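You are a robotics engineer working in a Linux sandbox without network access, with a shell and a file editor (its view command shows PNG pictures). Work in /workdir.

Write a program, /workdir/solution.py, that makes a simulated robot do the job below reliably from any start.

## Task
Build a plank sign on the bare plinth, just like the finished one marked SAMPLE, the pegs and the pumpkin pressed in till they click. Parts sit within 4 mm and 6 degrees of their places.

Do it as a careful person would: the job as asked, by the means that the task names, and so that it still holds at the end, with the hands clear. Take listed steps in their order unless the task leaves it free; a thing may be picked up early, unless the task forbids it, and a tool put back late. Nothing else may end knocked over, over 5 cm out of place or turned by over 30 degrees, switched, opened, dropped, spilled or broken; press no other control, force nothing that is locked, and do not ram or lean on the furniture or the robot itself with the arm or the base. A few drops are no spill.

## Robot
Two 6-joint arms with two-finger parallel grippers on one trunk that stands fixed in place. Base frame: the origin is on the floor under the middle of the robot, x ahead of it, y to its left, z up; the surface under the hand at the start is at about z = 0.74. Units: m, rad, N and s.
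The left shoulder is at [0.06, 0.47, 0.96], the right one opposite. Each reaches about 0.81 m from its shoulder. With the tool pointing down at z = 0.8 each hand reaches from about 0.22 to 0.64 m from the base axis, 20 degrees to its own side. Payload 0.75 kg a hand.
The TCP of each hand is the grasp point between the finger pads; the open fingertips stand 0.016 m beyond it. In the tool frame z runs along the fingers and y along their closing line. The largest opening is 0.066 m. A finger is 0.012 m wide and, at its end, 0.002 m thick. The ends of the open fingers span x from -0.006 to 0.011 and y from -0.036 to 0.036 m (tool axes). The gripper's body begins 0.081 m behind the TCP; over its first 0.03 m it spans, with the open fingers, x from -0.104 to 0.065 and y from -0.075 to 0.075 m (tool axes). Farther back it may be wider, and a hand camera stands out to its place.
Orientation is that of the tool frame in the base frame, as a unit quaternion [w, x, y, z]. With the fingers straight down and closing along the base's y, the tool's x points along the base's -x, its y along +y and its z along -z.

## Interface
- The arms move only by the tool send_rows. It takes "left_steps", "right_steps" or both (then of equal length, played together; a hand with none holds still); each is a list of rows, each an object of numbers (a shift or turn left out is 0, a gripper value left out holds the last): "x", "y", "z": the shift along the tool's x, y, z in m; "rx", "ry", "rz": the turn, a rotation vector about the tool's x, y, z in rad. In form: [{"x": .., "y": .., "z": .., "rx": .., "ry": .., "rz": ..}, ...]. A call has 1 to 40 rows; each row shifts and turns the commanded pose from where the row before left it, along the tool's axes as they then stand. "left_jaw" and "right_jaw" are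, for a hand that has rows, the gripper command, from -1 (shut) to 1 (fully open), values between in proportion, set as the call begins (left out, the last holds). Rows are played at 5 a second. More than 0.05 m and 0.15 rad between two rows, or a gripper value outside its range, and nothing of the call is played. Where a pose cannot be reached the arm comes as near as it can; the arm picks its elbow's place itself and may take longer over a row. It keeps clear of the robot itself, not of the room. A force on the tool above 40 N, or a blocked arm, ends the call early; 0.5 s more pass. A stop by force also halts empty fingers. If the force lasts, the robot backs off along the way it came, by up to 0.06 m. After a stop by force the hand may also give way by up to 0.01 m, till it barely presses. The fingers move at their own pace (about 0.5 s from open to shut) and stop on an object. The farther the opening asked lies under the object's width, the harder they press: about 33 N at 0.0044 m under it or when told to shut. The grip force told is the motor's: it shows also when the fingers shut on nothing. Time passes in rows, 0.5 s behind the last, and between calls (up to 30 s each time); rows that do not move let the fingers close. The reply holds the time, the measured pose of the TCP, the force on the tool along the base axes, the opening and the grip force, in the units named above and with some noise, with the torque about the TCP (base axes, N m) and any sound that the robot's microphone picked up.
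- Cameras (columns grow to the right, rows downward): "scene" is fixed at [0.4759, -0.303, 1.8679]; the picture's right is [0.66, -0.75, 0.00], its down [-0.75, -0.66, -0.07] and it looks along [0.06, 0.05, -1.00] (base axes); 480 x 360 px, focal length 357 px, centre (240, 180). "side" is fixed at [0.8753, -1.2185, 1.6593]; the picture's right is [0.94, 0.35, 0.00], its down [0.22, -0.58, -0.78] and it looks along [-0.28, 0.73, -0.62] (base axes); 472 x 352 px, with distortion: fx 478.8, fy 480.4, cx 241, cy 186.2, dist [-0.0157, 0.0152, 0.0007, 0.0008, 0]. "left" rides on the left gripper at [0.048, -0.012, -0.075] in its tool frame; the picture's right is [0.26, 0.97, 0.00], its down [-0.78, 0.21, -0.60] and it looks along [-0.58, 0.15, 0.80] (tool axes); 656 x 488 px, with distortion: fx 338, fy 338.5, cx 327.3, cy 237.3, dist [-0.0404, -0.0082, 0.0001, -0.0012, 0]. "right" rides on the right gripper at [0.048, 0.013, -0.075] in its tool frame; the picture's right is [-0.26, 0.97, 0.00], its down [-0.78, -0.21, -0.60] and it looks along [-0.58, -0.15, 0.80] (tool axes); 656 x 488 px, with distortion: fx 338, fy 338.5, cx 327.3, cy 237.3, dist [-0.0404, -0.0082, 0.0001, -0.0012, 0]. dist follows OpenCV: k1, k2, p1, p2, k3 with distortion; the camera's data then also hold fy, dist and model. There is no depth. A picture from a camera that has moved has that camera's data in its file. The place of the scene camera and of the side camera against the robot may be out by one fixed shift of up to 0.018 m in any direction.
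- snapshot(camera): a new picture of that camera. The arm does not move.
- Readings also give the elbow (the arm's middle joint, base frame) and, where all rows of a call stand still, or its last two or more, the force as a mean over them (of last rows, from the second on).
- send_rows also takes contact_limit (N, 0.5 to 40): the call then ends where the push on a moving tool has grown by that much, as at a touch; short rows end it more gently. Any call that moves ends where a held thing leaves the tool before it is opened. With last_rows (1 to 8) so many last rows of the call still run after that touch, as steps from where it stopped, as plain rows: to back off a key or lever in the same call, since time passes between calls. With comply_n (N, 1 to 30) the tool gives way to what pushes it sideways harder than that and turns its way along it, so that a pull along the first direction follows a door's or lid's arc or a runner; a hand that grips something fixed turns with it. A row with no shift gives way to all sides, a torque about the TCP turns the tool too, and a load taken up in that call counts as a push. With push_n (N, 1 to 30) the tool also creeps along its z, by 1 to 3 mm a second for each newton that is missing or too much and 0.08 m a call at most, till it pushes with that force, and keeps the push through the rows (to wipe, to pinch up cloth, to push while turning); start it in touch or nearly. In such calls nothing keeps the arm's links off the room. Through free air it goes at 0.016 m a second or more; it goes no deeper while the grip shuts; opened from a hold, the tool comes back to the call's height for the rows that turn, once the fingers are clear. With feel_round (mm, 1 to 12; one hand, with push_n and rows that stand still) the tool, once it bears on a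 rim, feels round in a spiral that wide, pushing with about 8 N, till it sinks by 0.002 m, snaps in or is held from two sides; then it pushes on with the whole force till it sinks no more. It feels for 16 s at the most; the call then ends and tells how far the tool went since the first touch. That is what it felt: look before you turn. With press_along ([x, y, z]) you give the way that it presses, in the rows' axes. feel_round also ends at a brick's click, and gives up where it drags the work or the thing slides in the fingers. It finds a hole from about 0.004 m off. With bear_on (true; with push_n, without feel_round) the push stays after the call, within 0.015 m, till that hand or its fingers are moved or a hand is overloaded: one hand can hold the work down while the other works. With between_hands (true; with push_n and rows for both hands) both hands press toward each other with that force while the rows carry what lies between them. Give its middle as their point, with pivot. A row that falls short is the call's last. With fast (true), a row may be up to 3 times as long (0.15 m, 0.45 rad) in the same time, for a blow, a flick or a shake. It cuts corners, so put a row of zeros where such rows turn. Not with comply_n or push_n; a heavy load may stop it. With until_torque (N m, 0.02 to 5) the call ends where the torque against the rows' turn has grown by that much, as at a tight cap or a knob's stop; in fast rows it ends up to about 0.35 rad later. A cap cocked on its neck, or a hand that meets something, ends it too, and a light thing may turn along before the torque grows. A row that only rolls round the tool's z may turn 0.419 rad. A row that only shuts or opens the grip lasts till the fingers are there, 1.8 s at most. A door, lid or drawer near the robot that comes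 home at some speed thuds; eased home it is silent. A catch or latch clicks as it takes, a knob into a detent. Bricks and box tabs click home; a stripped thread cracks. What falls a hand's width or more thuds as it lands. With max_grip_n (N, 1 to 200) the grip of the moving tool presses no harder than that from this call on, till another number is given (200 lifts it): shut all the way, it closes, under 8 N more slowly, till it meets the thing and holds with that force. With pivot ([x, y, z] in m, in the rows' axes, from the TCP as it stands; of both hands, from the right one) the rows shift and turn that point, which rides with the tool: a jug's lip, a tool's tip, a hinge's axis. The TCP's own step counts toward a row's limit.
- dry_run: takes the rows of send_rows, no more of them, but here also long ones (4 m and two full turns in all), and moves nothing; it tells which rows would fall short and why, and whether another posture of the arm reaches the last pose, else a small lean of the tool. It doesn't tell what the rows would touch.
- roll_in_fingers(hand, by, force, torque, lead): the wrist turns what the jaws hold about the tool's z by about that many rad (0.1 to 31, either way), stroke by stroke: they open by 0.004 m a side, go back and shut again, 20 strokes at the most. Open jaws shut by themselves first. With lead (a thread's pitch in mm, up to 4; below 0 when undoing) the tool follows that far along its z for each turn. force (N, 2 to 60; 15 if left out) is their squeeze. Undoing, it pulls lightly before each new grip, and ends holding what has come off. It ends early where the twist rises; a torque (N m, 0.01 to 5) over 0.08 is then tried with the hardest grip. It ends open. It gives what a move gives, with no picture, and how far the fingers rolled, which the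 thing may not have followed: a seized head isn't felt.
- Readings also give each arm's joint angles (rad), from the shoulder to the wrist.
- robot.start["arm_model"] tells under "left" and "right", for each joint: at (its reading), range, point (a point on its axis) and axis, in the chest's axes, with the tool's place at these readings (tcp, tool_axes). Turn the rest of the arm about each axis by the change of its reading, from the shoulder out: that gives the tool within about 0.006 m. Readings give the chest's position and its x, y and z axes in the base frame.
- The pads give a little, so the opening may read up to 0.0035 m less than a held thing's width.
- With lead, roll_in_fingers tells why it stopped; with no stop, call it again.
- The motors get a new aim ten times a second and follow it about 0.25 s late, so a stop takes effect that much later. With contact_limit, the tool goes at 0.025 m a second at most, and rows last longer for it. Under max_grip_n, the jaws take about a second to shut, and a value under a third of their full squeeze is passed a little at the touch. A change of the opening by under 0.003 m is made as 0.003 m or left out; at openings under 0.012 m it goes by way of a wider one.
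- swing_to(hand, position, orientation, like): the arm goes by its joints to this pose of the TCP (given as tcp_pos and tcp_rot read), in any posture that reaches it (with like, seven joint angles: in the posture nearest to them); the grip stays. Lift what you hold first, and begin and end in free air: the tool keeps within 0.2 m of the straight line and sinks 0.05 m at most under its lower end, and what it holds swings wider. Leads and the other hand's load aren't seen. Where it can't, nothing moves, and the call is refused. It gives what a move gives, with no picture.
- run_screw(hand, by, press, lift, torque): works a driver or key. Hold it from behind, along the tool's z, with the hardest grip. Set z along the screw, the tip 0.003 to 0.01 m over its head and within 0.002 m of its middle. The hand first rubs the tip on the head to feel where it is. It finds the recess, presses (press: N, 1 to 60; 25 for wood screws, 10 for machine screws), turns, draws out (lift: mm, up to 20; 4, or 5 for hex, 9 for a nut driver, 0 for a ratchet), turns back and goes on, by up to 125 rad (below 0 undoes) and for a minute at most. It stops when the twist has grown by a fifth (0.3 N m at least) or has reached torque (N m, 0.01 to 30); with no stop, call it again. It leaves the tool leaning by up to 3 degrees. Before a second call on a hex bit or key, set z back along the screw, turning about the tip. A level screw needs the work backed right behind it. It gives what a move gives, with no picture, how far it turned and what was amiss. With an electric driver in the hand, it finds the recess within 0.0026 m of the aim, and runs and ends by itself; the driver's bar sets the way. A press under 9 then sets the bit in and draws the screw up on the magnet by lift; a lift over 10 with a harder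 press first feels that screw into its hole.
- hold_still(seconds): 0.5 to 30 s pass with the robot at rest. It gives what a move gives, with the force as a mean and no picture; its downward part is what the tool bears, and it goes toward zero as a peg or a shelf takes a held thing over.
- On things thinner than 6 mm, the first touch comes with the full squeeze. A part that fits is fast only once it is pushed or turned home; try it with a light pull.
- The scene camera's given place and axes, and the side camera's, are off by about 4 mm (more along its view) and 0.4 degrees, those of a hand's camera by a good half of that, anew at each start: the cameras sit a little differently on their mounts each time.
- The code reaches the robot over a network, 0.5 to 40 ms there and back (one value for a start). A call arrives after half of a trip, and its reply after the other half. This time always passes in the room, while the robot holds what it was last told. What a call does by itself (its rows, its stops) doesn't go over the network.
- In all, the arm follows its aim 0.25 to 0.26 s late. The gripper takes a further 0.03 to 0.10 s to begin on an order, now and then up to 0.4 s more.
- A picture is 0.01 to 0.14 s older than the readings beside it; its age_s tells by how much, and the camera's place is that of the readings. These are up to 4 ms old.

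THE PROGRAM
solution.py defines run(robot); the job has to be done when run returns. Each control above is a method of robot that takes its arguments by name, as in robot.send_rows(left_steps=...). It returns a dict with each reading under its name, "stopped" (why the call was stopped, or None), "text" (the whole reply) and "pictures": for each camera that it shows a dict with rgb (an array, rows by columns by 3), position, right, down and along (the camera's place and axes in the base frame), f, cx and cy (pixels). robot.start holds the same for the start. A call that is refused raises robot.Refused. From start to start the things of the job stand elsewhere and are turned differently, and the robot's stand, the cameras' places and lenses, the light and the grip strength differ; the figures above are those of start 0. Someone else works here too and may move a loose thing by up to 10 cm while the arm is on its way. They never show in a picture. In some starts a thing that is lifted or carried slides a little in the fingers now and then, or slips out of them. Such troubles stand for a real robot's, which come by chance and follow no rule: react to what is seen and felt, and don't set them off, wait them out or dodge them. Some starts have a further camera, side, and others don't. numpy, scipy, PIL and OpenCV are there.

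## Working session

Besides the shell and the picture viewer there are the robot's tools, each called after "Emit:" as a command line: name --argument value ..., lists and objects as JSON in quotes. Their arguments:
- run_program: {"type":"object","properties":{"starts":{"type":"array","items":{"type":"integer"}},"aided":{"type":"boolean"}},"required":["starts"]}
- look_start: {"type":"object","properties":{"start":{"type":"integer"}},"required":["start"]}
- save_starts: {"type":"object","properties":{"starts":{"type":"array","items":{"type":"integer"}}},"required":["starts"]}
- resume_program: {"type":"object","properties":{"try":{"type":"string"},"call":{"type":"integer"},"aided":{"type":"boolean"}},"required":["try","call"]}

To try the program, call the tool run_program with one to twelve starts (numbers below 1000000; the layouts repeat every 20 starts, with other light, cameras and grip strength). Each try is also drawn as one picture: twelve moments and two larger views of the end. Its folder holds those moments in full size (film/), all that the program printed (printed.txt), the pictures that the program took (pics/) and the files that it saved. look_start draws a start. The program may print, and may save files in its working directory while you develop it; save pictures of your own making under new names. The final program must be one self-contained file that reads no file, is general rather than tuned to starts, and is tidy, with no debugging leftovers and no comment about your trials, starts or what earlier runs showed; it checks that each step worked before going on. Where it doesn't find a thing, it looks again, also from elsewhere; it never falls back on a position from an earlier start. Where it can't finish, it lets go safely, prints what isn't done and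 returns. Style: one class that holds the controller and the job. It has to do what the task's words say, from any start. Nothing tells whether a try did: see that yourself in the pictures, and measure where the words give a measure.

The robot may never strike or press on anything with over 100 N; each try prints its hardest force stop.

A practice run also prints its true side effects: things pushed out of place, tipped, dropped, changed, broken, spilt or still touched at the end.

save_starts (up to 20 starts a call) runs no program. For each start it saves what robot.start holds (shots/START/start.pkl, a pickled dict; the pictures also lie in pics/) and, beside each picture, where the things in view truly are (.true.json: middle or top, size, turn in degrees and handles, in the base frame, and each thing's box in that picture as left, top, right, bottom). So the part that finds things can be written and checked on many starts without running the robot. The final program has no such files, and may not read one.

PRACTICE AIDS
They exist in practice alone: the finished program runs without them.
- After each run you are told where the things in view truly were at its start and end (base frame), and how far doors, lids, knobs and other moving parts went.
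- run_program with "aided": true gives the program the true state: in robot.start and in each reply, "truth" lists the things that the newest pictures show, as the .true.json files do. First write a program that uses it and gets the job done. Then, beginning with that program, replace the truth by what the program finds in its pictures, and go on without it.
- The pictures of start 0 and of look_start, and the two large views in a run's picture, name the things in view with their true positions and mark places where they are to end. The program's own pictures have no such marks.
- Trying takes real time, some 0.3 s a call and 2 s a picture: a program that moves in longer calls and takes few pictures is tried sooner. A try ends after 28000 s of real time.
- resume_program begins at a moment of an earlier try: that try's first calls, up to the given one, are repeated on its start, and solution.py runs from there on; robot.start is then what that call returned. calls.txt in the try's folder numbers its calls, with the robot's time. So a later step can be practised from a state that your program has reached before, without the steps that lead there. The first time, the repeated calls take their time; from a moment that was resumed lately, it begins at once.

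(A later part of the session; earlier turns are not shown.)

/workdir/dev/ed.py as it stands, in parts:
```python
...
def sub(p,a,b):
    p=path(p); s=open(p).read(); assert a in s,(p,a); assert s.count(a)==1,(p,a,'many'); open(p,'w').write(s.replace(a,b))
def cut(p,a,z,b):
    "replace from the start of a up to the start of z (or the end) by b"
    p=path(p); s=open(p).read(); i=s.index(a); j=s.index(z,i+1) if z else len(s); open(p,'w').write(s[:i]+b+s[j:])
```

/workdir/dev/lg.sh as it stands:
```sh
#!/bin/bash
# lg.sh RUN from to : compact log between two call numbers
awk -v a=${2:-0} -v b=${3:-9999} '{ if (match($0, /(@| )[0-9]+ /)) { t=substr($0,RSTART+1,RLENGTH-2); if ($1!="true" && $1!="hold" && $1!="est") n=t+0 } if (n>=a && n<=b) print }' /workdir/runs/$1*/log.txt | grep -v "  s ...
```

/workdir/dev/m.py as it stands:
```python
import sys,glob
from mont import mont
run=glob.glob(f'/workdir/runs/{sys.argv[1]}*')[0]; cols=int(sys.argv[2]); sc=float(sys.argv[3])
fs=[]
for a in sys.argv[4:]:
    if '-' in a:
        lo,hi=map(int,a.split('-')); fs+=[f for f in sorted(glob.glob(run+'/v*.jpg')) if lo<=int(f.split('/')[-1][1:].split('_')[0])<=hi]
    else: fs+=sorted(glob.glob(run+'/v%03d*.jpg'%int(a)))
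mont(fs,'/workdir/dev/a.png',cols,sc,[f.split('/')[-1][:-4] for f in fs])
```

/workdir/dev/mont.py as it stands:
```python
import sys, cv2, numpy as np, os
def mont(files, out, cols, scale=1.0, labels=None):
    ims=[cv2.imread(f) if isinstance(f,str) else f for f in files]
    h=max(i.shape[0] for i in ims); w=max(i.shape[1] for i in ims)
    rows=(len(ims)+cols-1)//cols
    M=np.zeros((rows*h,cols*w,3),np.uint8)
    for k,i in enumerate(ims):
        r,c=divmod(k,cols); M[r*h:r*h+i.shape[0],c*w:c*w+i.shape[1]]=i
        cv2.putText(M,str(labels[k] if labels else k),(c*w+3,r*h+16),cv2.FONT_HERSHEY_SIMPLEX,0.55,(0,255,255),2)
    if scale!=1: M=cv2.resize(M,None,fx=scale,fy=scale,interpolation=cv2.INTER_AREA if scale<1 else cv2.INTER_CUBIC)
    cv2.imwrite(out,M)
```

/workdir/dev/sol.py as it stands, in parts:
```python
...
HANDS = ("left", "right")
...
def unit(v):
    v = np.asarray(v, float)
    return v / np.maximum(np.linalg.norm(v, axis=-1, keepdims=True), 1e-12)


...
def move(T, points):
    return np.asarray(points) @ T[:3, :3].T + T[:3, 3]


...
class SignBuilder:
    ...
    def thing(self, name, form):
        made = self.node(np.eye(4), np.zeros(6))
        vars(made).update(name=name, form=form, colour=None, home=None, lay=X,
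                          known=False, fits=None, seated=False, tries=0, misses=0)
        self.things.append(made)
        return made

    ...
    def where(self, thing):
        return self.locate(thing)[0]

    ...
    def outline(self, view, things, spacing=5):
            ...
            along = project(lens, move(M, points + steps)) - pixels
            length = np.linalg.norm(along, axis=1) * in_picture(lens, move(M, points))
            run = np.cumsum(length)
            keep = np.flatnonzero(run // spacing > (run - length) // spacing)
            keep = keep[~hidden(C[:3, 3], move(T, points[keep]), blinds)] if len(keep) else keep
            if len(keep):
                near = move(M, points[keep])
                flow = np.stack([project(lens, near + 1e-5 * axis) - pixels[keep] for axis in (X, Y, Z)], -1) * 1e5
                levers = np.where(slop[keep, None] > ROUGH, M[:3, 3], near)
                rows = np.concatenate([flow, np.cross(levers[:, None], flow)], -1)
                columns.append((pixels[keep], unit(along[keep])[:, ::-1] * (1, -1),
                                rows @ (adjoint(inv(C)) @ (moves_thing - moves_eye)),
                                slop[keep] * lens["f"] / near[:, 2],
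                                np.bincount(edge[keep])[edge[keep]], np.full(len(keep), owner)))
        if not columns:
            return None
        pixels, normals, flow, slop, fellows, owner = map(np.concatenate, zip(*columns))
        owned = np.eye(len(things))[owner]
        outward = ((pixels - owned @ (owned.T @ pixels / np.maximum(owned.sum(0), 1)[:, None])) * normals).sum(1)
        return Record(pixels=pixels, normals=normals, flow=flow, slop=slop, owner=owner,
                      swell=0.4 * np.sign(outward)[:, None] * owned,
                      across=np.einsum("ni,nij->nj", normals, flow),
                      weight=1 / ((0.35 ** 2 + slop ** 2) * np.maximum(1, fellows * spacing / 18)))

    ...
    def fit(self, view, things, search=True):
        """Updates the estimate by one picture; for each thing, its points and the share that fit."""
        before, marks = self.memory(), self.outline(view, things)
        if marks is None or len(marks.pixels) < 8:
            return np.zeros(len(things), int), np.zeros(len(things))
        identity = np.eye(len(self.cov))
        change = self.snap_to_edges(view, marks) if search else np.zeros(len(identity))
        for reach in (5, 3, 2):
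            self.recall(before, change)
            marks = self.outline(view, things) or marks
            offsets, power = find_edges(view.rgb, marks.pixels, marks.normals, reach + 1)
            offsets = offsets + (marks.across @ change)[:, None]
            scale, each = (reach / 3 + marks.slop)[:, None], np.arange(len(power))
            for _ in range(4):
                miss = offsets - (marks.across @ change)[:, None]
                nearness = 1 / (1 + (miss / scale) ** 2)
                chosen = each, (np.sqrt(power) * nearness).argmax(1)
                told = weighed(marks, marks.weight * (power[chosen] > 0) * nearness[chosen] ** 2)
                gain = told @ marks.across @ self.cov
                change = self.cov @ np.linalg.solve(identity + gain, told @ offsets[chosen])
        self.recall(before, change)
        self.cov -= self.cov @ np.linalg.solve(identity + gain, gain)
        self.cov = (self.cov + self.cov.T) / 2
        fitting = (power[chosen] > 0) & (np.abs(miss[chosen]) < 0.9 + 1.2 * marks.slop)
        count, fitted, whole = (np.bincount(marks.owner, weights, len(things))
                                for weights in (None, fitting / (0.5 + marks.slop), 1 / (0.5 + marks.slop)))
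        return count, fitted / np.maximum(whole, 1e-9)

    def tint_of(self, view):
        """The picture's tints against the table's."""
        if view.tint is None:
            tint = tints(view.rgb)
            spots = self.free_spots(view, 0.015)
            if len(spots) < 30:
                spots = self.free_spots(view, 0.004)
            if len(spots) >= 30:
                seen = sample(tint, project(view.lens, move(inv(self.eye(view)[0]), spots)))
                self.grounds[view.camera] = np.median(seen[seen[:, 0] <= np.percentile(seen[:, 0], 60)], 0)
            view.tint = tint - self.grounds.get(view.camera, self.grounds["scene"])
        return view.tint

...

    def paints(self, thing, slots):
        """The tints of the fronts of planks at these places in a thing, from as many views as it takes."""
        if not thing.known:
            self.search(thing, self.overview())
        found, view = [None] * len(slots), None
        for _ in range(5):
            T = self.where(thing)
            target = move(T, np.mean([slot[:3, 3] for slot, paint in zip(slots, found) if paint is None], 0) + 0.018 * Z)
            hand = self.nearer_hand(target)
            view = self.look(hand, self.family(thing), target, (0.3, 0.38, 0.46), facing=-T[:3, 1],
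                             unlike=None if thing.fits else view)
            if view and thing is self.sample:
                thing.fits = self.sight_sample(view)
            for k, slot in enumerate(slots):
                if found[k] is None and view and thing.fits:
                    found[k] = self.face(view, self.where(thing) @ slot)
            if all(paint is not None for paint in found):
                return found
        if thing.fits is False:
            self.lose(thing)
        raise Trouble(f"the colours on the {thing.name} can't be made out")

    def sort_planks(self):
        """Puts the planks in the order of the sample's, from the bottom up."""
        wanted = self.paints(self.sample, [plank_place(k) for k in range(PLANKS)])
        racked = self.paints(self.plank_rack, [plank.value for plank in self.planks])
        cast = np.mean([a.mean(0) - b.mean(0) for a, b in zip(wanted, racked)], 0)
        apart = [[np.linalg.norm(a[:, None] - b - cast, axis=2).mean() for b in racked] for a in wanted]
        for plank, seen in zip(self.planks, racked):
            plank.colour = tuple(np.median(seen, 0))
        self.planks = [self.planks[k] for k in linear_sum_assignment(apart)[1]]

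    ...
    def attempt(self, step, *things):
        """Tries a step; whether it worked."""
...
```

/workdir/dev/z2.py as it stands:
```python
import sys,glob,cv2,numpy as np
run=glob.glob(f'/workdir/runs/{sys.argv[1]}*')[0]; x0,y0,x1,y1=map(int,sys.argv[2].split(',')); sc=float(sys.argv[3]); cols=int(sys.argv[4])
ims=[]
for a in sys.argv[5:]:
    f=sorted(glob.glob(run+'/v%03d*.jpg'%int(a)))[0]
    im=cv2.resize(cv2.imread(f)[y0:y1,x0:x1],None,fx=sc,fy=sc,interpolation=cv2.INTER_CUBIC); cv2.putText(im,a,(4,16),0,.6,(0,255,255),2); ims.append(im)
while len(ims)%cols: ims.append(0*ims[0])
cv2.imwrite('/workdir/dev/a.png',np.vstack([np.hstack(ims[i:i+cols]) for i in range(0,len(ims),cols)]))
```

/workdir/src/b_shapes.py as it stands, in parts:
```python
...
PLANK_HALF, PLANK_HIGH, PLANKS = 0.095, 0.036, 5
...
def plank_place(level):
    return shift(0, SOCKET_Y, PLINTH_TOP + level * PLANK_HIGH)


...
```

View /workdir/dev/a.png

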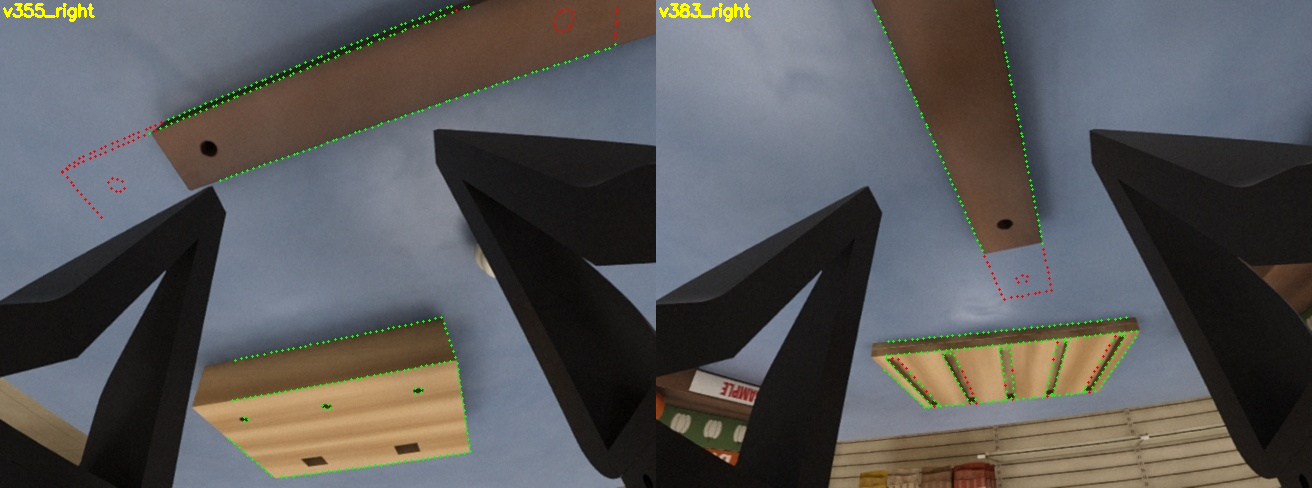

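```bash
cd /workdir && sed -n 1,93p src/b_shapes.py && cat dev/ed.py && dev/lg.sh 052_start143 0 40 | cut -c1-160 | head -40
```

```text
# ---------------------------------------------------------------- shapes

FACES = 14
# Tints against the table's, as warmth, lack of green and lightness (see tints).
DARK, TAN, CREAM = (0.74, 0.02, -0.18), (0.8, -0.16, -0.03), (0.3, -0.05, 0.12)
SHADE, ORANGE = (0.55, 0.0, -0.62), (1.45, 0.06, -0.12)


def solid(points, colour=None):
    """A convex body: its corners and its planes, padded to a fixed count."""
    points = np.asarray(points, float)
    planes = np.unique(np.round(ConvexHull(points).equations, 6) + 0.0, axis=0)
    planes = np.vstack([planes, np.tile([0, 0, 0, -9.0], (FACES - len(planes), 1))])
    return Record(points=points, planes=planes, colour=colour)


def box(xs, ys, zs, colour=None):
    return solid(list(itertools.product(xs, ys, zs)), colour)


def block(half_x, half_y, low, high, colour=None, x=0, y=0):
    return box((x - half_x, x + half_x), (y - half_y, y + half_y), (low, high), colour)


def drum(radius, low, high, colour):
    return solid([(x, y, z) for x, y in circle(radius * 0.92, 0, 0, 8) for z in (low, high)], colour)


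def oblong(half_x, half_y, x=0, y=0):
    return [(x + i * half_x, y + j * half_y) for i, j in ((-1, -1), (1, -1), (1, 1), (-1, 1))]


def circle(radius, x, y, sides=10):
    radius /= np.cos(np.pi / sides)
    steps = np.arange(sides) * 2 * np.pi / sides
    return list(zip(x + radius * np.cos(steps), y + radius * np.sin(steps)))


def rim(outline, z, facing=Z):
    """Edges, as (start, end, normal, normal), round an opening in a level face."""
    return [((*a, z), (*b, z), facing, facing) for a, b in zip(outline, outline[1:] + outline[:1])]


def prism(outline, low, high):
    pairs = list(zip(outline, outline[1:] + outline[:1]))
    sides = [unit([b[1] - a[1], a[0] - b[0], 0]) for a, b in pairs]
    edges = []
    for i, (a, b) in enumerate(pairs):
        edges += [((*a, high), (*b, high), Z, sides[i]), ((*a, low), (*b, low), -Z, sides[i]),
                  ((*a, low), (*a, high), sides[i - 1], sides[i])]
    return edges


def skin(body, spacing):
    """Points all over a body's surface."""
    found = [body.points]
    for a, b, c in body.points[ConvexHull(body.points).simplices]:
        n = int(max(np.linalg.norm([b - a, c - a, c - b], axis=1)) / spacing * 2) + 1
        i, j = np.triu_indices(n + 1)
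        found.append(a + np.outer(i, b - a) / n + np.outer(j - i, c - a) / n)
    found = np.vstack(found)
    first = np.unique(np.round(found / spacing), axis=0, return_index=True)[1]
    return found[np.union1d(first, np.arange(len(body.points)))]


def shape(solids, edges=(), pieces=(), spacing=0.012):
    """What a thing looks like: its sharp edges, or the round pieces it is made of."""
    beads = []
    for number, (a, b, first, second) in enumerate(np.array(edges, float)):
        count = int(np.linalg.norm(b - a) / 0.0015) + 1
        beads += [(*(a + (b - a) * (k + 0.5) / count), *(b - a) / count, *first, *second, number)
                  for k in range(count)]
    return Record(solids=solids, beads=np.array(beads), pieces=pieces, roll=0 * ROLL, rests=[np.eye(4)],
                  planes=np.array([body.planes for body in solids]),
                  cloud=np.vstack([skin(body, spacing) for body in solids]))


def knob(radius, half_height, shaft, stem, colour):
    """A pumpkin head on a pointed shaft, about the head's middle; seated, the head stays a little proud."""
    tip = -half_height - shaft
    arc, around = np.linspace(-np.pi / 2, np.pi / 2, 11), np.arange(28) * np.pi / 14
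    head = zip(radius * (0.47 + 0.53 * np.cos(arc)), half_height * np.sin(arc))
    pin = zip([0.0011, 0.00265, 0.00265], [tip, tip + 0.007, 0])
    pieces = [np.array([(r * np.cos(a), r * np.sin(a), z) for r, z in line for a in around]) for line in (head, pin)]
    solids = [drum(radius, -half_height, half_height, colour), drum(0.00265, tip, -half_height, TAN),
              drum(0.002, half_height, half_height + stem, SHADE)]
    made = shape(solids, pieces=pieces)
    made.radius, made.tip, made.half_height, made.roll = radius, tip, half_height, ROLL
    made.depth = shaft - 0.0012
    made.rests = [shift(0, 0, radius * 0.93) @ turn(-tilt * Y) for tilt in (1.47, 1)] + [shift(0, 0, -tip)]
    return made

import os; os.chdir('/workdir')
import glob
def path(p): return p if '/' in p else glob.glob(f'src/{p}_*.py')[0]
def sub(p,a,b):
    p=path(p); s=open(p).read(); assert a in s,(p,a); assert s.count(a)==1,(p,a,'many'); open(p,'w').write(s.replace(a,b))
def cut(p,a,z,b):
    "replace from the start of a up to the start of z (or the end) by b"
    p=path(p); s=open(p).read(); i=s.index(a); j=s.index(z,i+1) if z else len(s); open(p,'w').write(s[:i]+b+s[j:])
> survey @0 t=0
> find sample @5 t=11
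< find (True, array([0.79 , 0.094, 0.74 ]), -77) cpu 1.5
> find post rack @5 t=11
< find (True, array([0.402, -0.475, 0.74 ]), -67) cpu 0.9
> find plank rack @5 t=11
< find (True, array([0.512, 0.136, 0.74 ]), -86) cpu 0.6
> find plinth @5 t=11
< find (True, array([0.7 , -0.213, 0.74 ]), -130) cpu 0.5
> find rail @5 t=11
< find (True, array([0.506, -0.173, 0.748]), -95) cpu 0.6
> sort_planks @11 t=28
! sort_planks Trouble("the colours on the plank rack can't be made out")
!! 23 the colours on the plank rack can't be made out @ sort_planks>paints
> recover left @23 t=62
> recover right @23 t=62
> sort_planks @23 t=62
> find_groove post @37 t=113
> find_groove post @39 t=120
```

```bash
cd /workdir && dev/lg.sh 052_start151 272 312 | cut -c1-160; cd dev; python m.py 052_start151 3 0.7 277 279 281 290-303
```

```text
 guide 272 f 0 miss [0.4 0.4 1.6] rot [-0.1 0.2 -0 ] w 6.8
 guide 273 f 0 miss [0.3 -0.6 1.2] rot [-0.2 0.2 0.2] w 6.8
> release plank plinth @273 t=782
 est plank True [-0.6 -0.2 0.2] mm [0 -0.2 -0 ] deg
 true white plank [0 21 116] -1 0
> mount plank @276 t=785
> pick @276 t=785
 hold left cost 1.2 at [0 0 26] z [0 0 -1] y [0 -1 0] skew 7
! pick Trouble('the plank has shifted')
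!! 279 the plank has shifted @ mount>mount>fetch>pick>grab>take_hold>take_hold>close_in
> recover left @279 t=794
> recover right @279 t=794
> mount plank @279 t=794
> pick @279 t=794
 hold left cost 1.1 at [0 0 26] z [0 0 -1] y [0 -1 0] skew 18
 settle 283 tries 1 left 1.3
 settle 285 tries 2 left 1.2
 shut 287 w 6.8 grip 28.000
 guide 292 f 0 miss [0.2 -2 1.3] rot [-0.2 -0.1 0 ] w 6.8
 watch 294 in hand [-4.2 0.2 1.9] mm [-0 -1.1 0.6] deg scatter [0.9, 0.5]
 settle 296 tries 2 left 0.7
 see 297 right d 0.1mm 0.0deg ok: 7 bad: ['plank']
!! 297 the plank doesn't keep still in the hand @ mount>mount>seat_plank>line_up
> recover left @297 t=848
> recover right @298 t=850
> mount plank @298 t=850
 guide 300 f 0 miss [-1.6 1 1.4] rot [-0.4 -0.1 0.1] w 6.8
 settle 302 tries 2 left 2.3
 guide 303 f 1 miss [0.6 -0.9 2.5] rot [-0.2 -0.1 0 ] w 6.8
> release plank @303 t=866
> pick @305 t=869
 hold left cost 1.0 at [0 0 26] z [-0.34 0 -0.94] y [0 -1 0] skew 0
 settle 311 tries 1 left 1.7
```

View /workdir/dev/a.png

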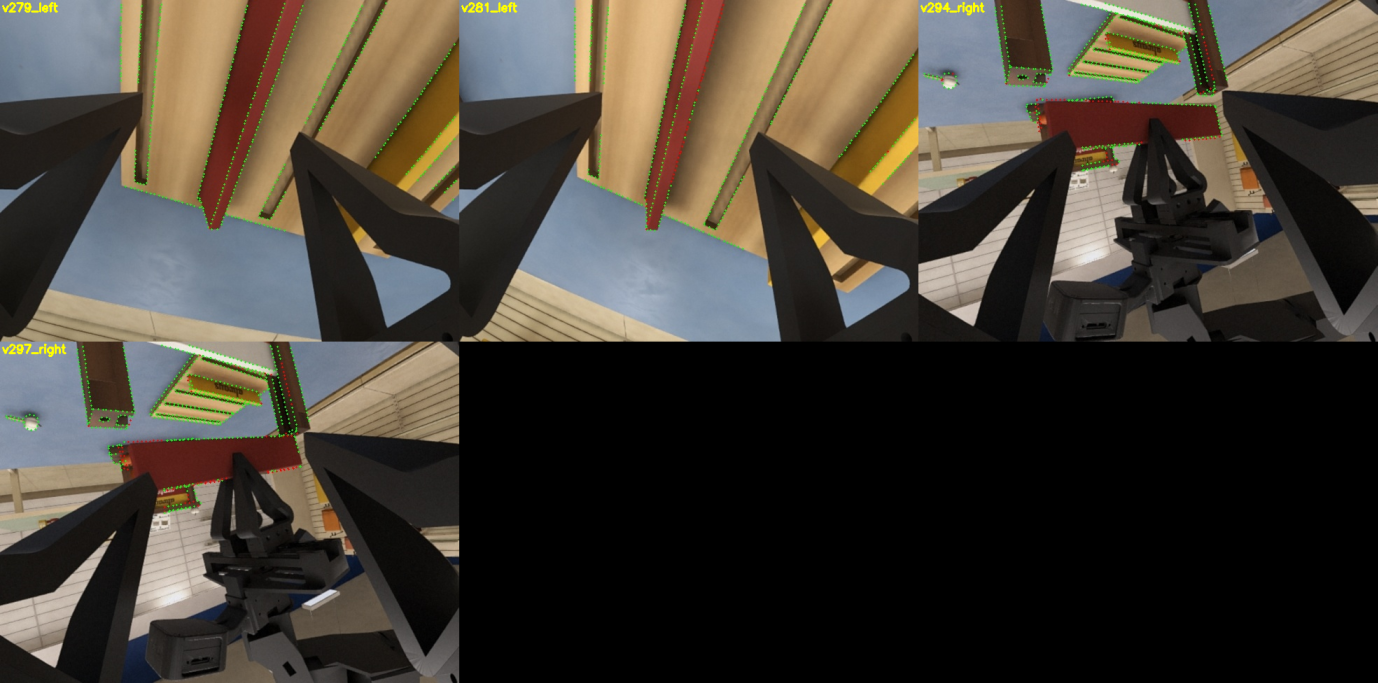

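```bash
cd /workdir/dev && python z2.py 052_start151 140,110,460,230 3 1 294 297; cp a.png b.png; python m.py 052_start143 3 0.7 13-23
```

```text
(no output)
```

View /workdir/dev/b.png

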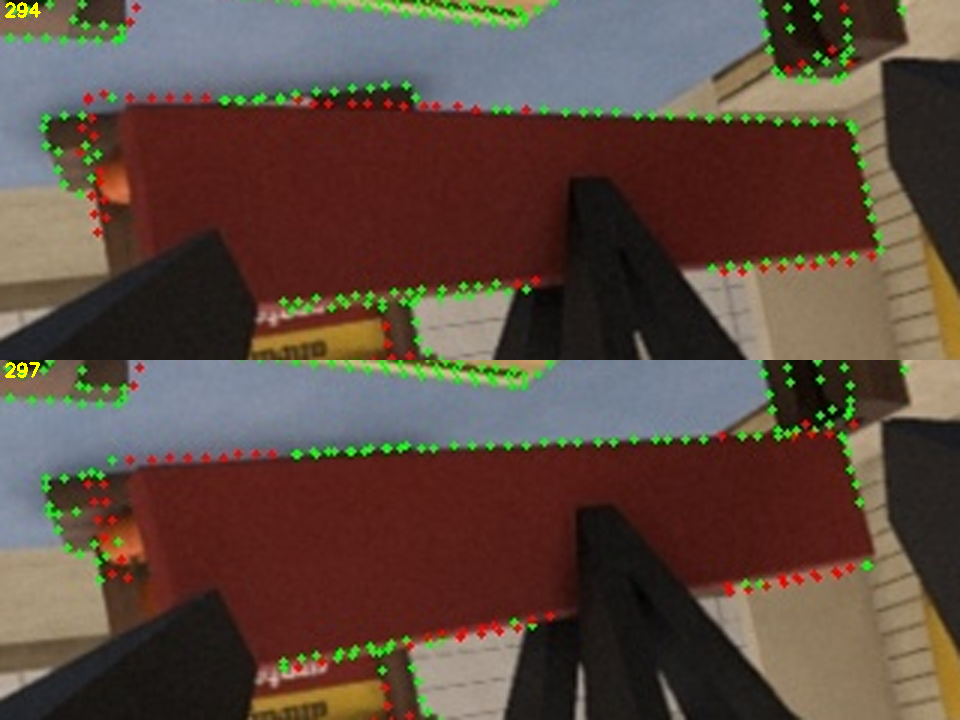

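View /workdir/dev/a.png

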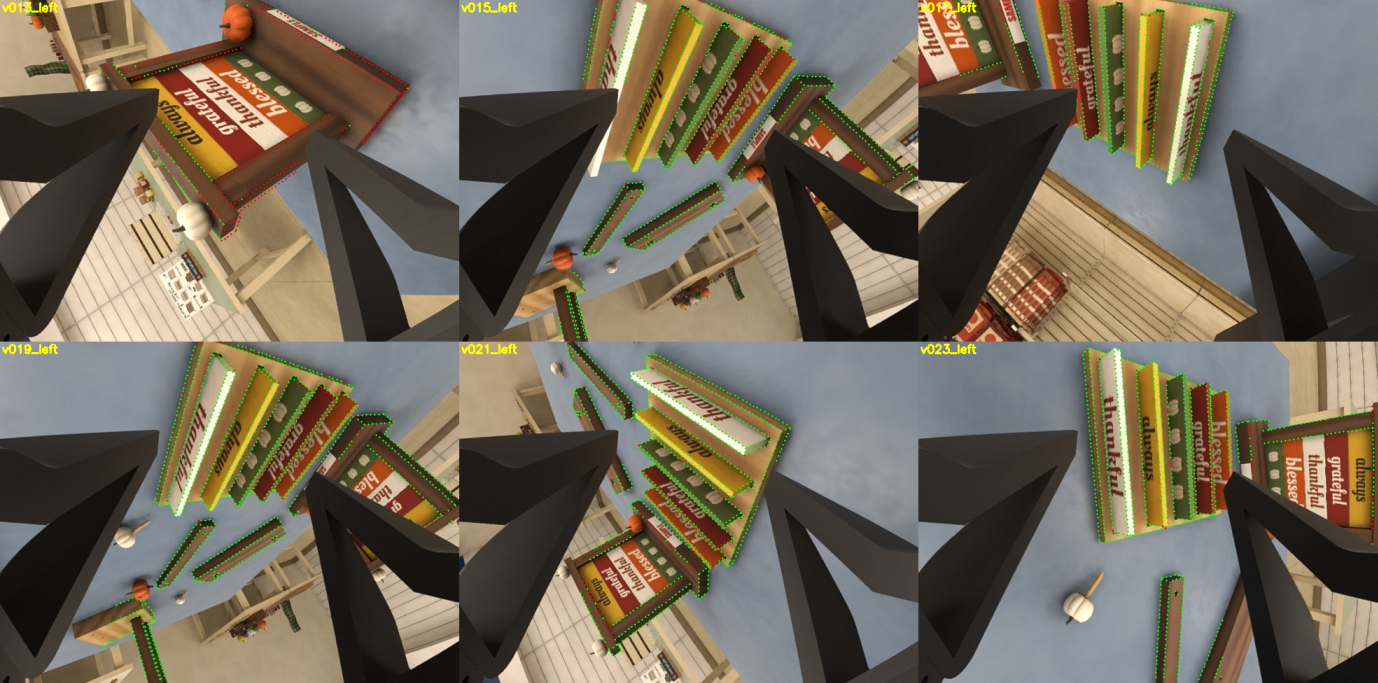

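```bash
cd /workdir && cp -r src src_ctx11_start && cat > dev/e_.py <<'EOF'
from ed import *
sub('e', """                levers = np.where(""", """                lengthwise = np.abs(unit(steps[keep])[:, np.ptp(thing.form.cloud, axis=0).argmax()])
                free = thing.parent in HANDS + (None,) and not thing.form.pieces
                levers = np.where(""")
sub('e', """np.bincount(edge[keep])[edge[keep]], np.full(len(keep), owner)))""", """np.bincount(edge[keep])[edge[keep]], np.full(len(keep), owner), free & (lengthwise < 0.5)))""")
sub('e', "pixels, normals, flow, slop, fellows, owner = map", "pixels, normals, flow, slop, fellows, owner, end = map")
sub('e', "flow=flow, slop=slop, owner=owner,", "flow=flow, slop=slop, owner=owner, end=end,")
sub('e', '''"""Updates the estimate by one picture; for each thing, its points and the share that fit."""''',
 '''"""Updates the estimate by one picture; for each thing, its points and the share that fit.

        The share is low for a thing whose sides fit but whose ends don't.
        """''')
cut('e', "        count, fitted, whole = (np.bincount", "    def tint_of", '''        count, fitted, whole, ends, met = (np.bincount(marks.owner, weights, len(things)) for weights in (
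            None, fitting / (0.5 + marks.slop), 1 / (0.5 + marks.slop), marks.end, marks.end & fitting))
        return count, np.minimum(fitted / np.maximum(whole, 1e-9), 0.45 + (met + 1) / (ends + 1))

''')
sub('g', "def paints(self, thing, slots):", "def paints(self, thing, planks):")
sub('g', '"""The tints of the fronts of planks at these places in a thing, from as many views as it takes."""', '"""The tints of the fronts of planks in a thing, from as many views as it takes."""')
sub('g', "found, view = [None] * len(slots), None", "found, view = [None] * len(planks), None")
sub('g', """            target = move(T, np.mean([slot[:3, 3] for slot, paint in zip(slots, found) if paint is None], 0) + 0.018 * Z)
""", """            wanted = [plank.value[:3, 3] for plank, paint in zip(planks, found) if paint is None]
            target = move(T, np.mean(wanted, 0) + 0.018 * Z)
""")
sub('g', "for k, slot in enumerate(slots):", "for k, plank in enumerate(planks):")
sub('g', "self.where(thing) @ slot)", "self.where(thing) @ plank.value)")
sub('g', "[plank_place(k) for k in range(PLANKS)])", "[Record(value=plank_place(k)) for k in range(PLANKS)])")
sub('g', "self.paints(self.plank_rack, [plank.value for plank in self.planks])", "self.paints(self.plank_rack, self.planks)")
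sub('j', """        for _ in range(5):
            if self.attempt(step, *things):""", """        for _ in range(7):
            if self.attempt(step, *things):""")
EOF
cd dev && python e_.py && cd .. && ls runs/052_start151/ck_* && dev/lg.sh 052_start147 60 175 | cut -c1-150 | grep -v "guide\|settle"
```

```text
runs/052_start151/ck_078_draw_near.pkl
runs/052_start151/ck_110_drag.pkl
runs/052_start151/ck_126_mount_pumpkin.pkl
runs/052_start151/ck_151_mount_post.pkl
runs/052_start151/ck_176_mount_post.pkl
runs/052_start151/ck_203_mount_plank.pkl
runs/052_start151/ck_230_mount_plank.pkl
runs/052_start151/ck_254_mount_plank.pkl
runs/052_start151/ck_276_mount_plank.pkl
runs/052_start151/ck_279_mount_plank.pkl
runs/052_start151/ck_298_mount_plank.pkl
runs/052_start151/ck_328_mount_plank.pkl
runs/052_start151/ck_350_mount_rail.pkl
runs/052_start151/ck_355_mount_rail.pkl
runs/052_start151/ck_374_mount_rail.pkl
runs/052_start151/ck_398_mount_rail.pkl
runs/052_start151/ck_407_mount_rail.pkl
runs/052_start151/ck_424_end.pkl
 push 67 f 3.000 miss [-0.2 0.4 -1.1] z 762.8
 shut 68 w 18.3 grip 33.000
 push 69 f 2.000 miss [4.3 1 0.2] z 763.1
> draw_rack @74 t=232
> mount pumpkin @74 t=232
> park pumpkin @74 t=232
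! park Blocked("the pumpkin can't be moved to a better place")
!! 74 the pumpkin is not where it should be @ mount>mount>fetch>lose
> recover left @74 t=232
> recover right @74 t=232
> mount pumpkin @74 t=232
> at_home pumpkin @74 t=232
< at_home False cpu 0.0
> search pumpkin @77 t=249
> fit_part pumpkin @81 t=262
< fit_part (True, array([0.673, -0.067, 0.763]), array([-0.397, 0.912, 0.099])) cpu 3.6
> park pumpkin @81 t=262
! park Blocked("the pumpkin can't be moved to a better place")
!! 81 the pumpkin can't be moved to a better place @ mount>mount>fetch>park
> recover left @81 t=262
> recover right @81 t=262
> mount post @81 t=262
> pick @81 t=262
 hold right cost 1.3 at [0 0 85] z [-0.87 0 -0.5 ] y [0 1 0] skew 0
 shut 89 w 25.1 grip 33.200
 watch 95 in hand [-0.1 -0.6 -0.7] mm [-0.3 -0.3 0.1] deg scatter [0.3]
> release post plinth @103 t=326
 est post True [0 -0.2 0.2] mm [-0.1 -0 -0.2] deg
 true grooved post [100 22 106] 179 0
> mount post @106 t=330
> pick @106 t=330
 hold right cost 0.9 at [0 0 125] z [0.26 0 -0.97] y [0 -1 0] skew 0
 shut 114 w 25.3 grip 33.300
 watch 119 in hand [-0.6 0.1 0.4] mm [0 0 0.3] deg scatter [0.3]
> release post plinth @126 t=388
 est post True [-0.1 -0.3 0.8] mm [0 -0.1 0.1] deg
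 true grooved post [-100 22 106] -1 0
> mount pumpkin @129 t=392
> park pumpkin @129 t=392
> pick @129 t=392
 hold right cost 8.3 at [10 8.3 0.5] z [-0.63 0.76 -0.11] y [-0.1 0.06 0.99] skew 0
 shut 140 w 0.0 grip 25.400
! pick Trouble('the grasp missed the pumpkin')
! park Trouble('the grasp missed the pumpkin')
!! 142 the grasp missed the pumpkin @ mount>mount>fetch>park>pick>grab>take_hold>take_hold
> recover left @142 t=425
> recover right @142 t=425
> mount pumpkin @142 t=425
> park pumpkin @142 t=425
> pick @142 t=425
 hold right cost 8.1 at [10 8.3 0.5] z [-0.63 0.76 -0.11] y [-0.1 0.06 0.99] skew 0
 see 145 right d 0.0mm 0.0deg ok: 1 bad: ['pumpkin']
 see 146 right d 0.0mm 0.0deg ok: 1 bad: ['pumpkin']
 see 148 right d 0.7mm 0.1deg ok: 7 bad: ['pumpkin']
! pick Trouble('the pumpkin is not where it should be')
! park Trouble('the pumpkin is not where it should be')
!! 148 the pumpkin is not where it should be @ mount>mount>fetch>park>pick>grab>take_hold>take_hold>close_in>lose
> recover left @148 t=441
> recover right @148 t=441
> mount pumpkin @148 t=441
> at_home pumpkin @148 t=441
< at_home False cpu 0.0
> search pumpkin @151 t=452
 see 153 right d 0.1mm 0.0deg ok: 2 bad: ['plinth', 'post']
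> fit_part pumpkin @155 t=464
< fit_part (True, array([0.592, -0.053, 0.761]), array([-0.323, 0.739, 0.591])) cpu 3.3
> park pumpkin @155 t=464
> pick @155 t=464
 hold right cost 5.5 at [0 0 0] z [-0.89 0.44 -0.08] y [-0.41 -0.72 0.56] skew 0
 shut 163 w 42.7 grip 33.100
> release pumpkin @169 t=503
> pick @171 t=507
 hold right cost 1.8 at [0 0 1.3] z [-0.64 0 -0.77] y [0 1 0] skew 0
```

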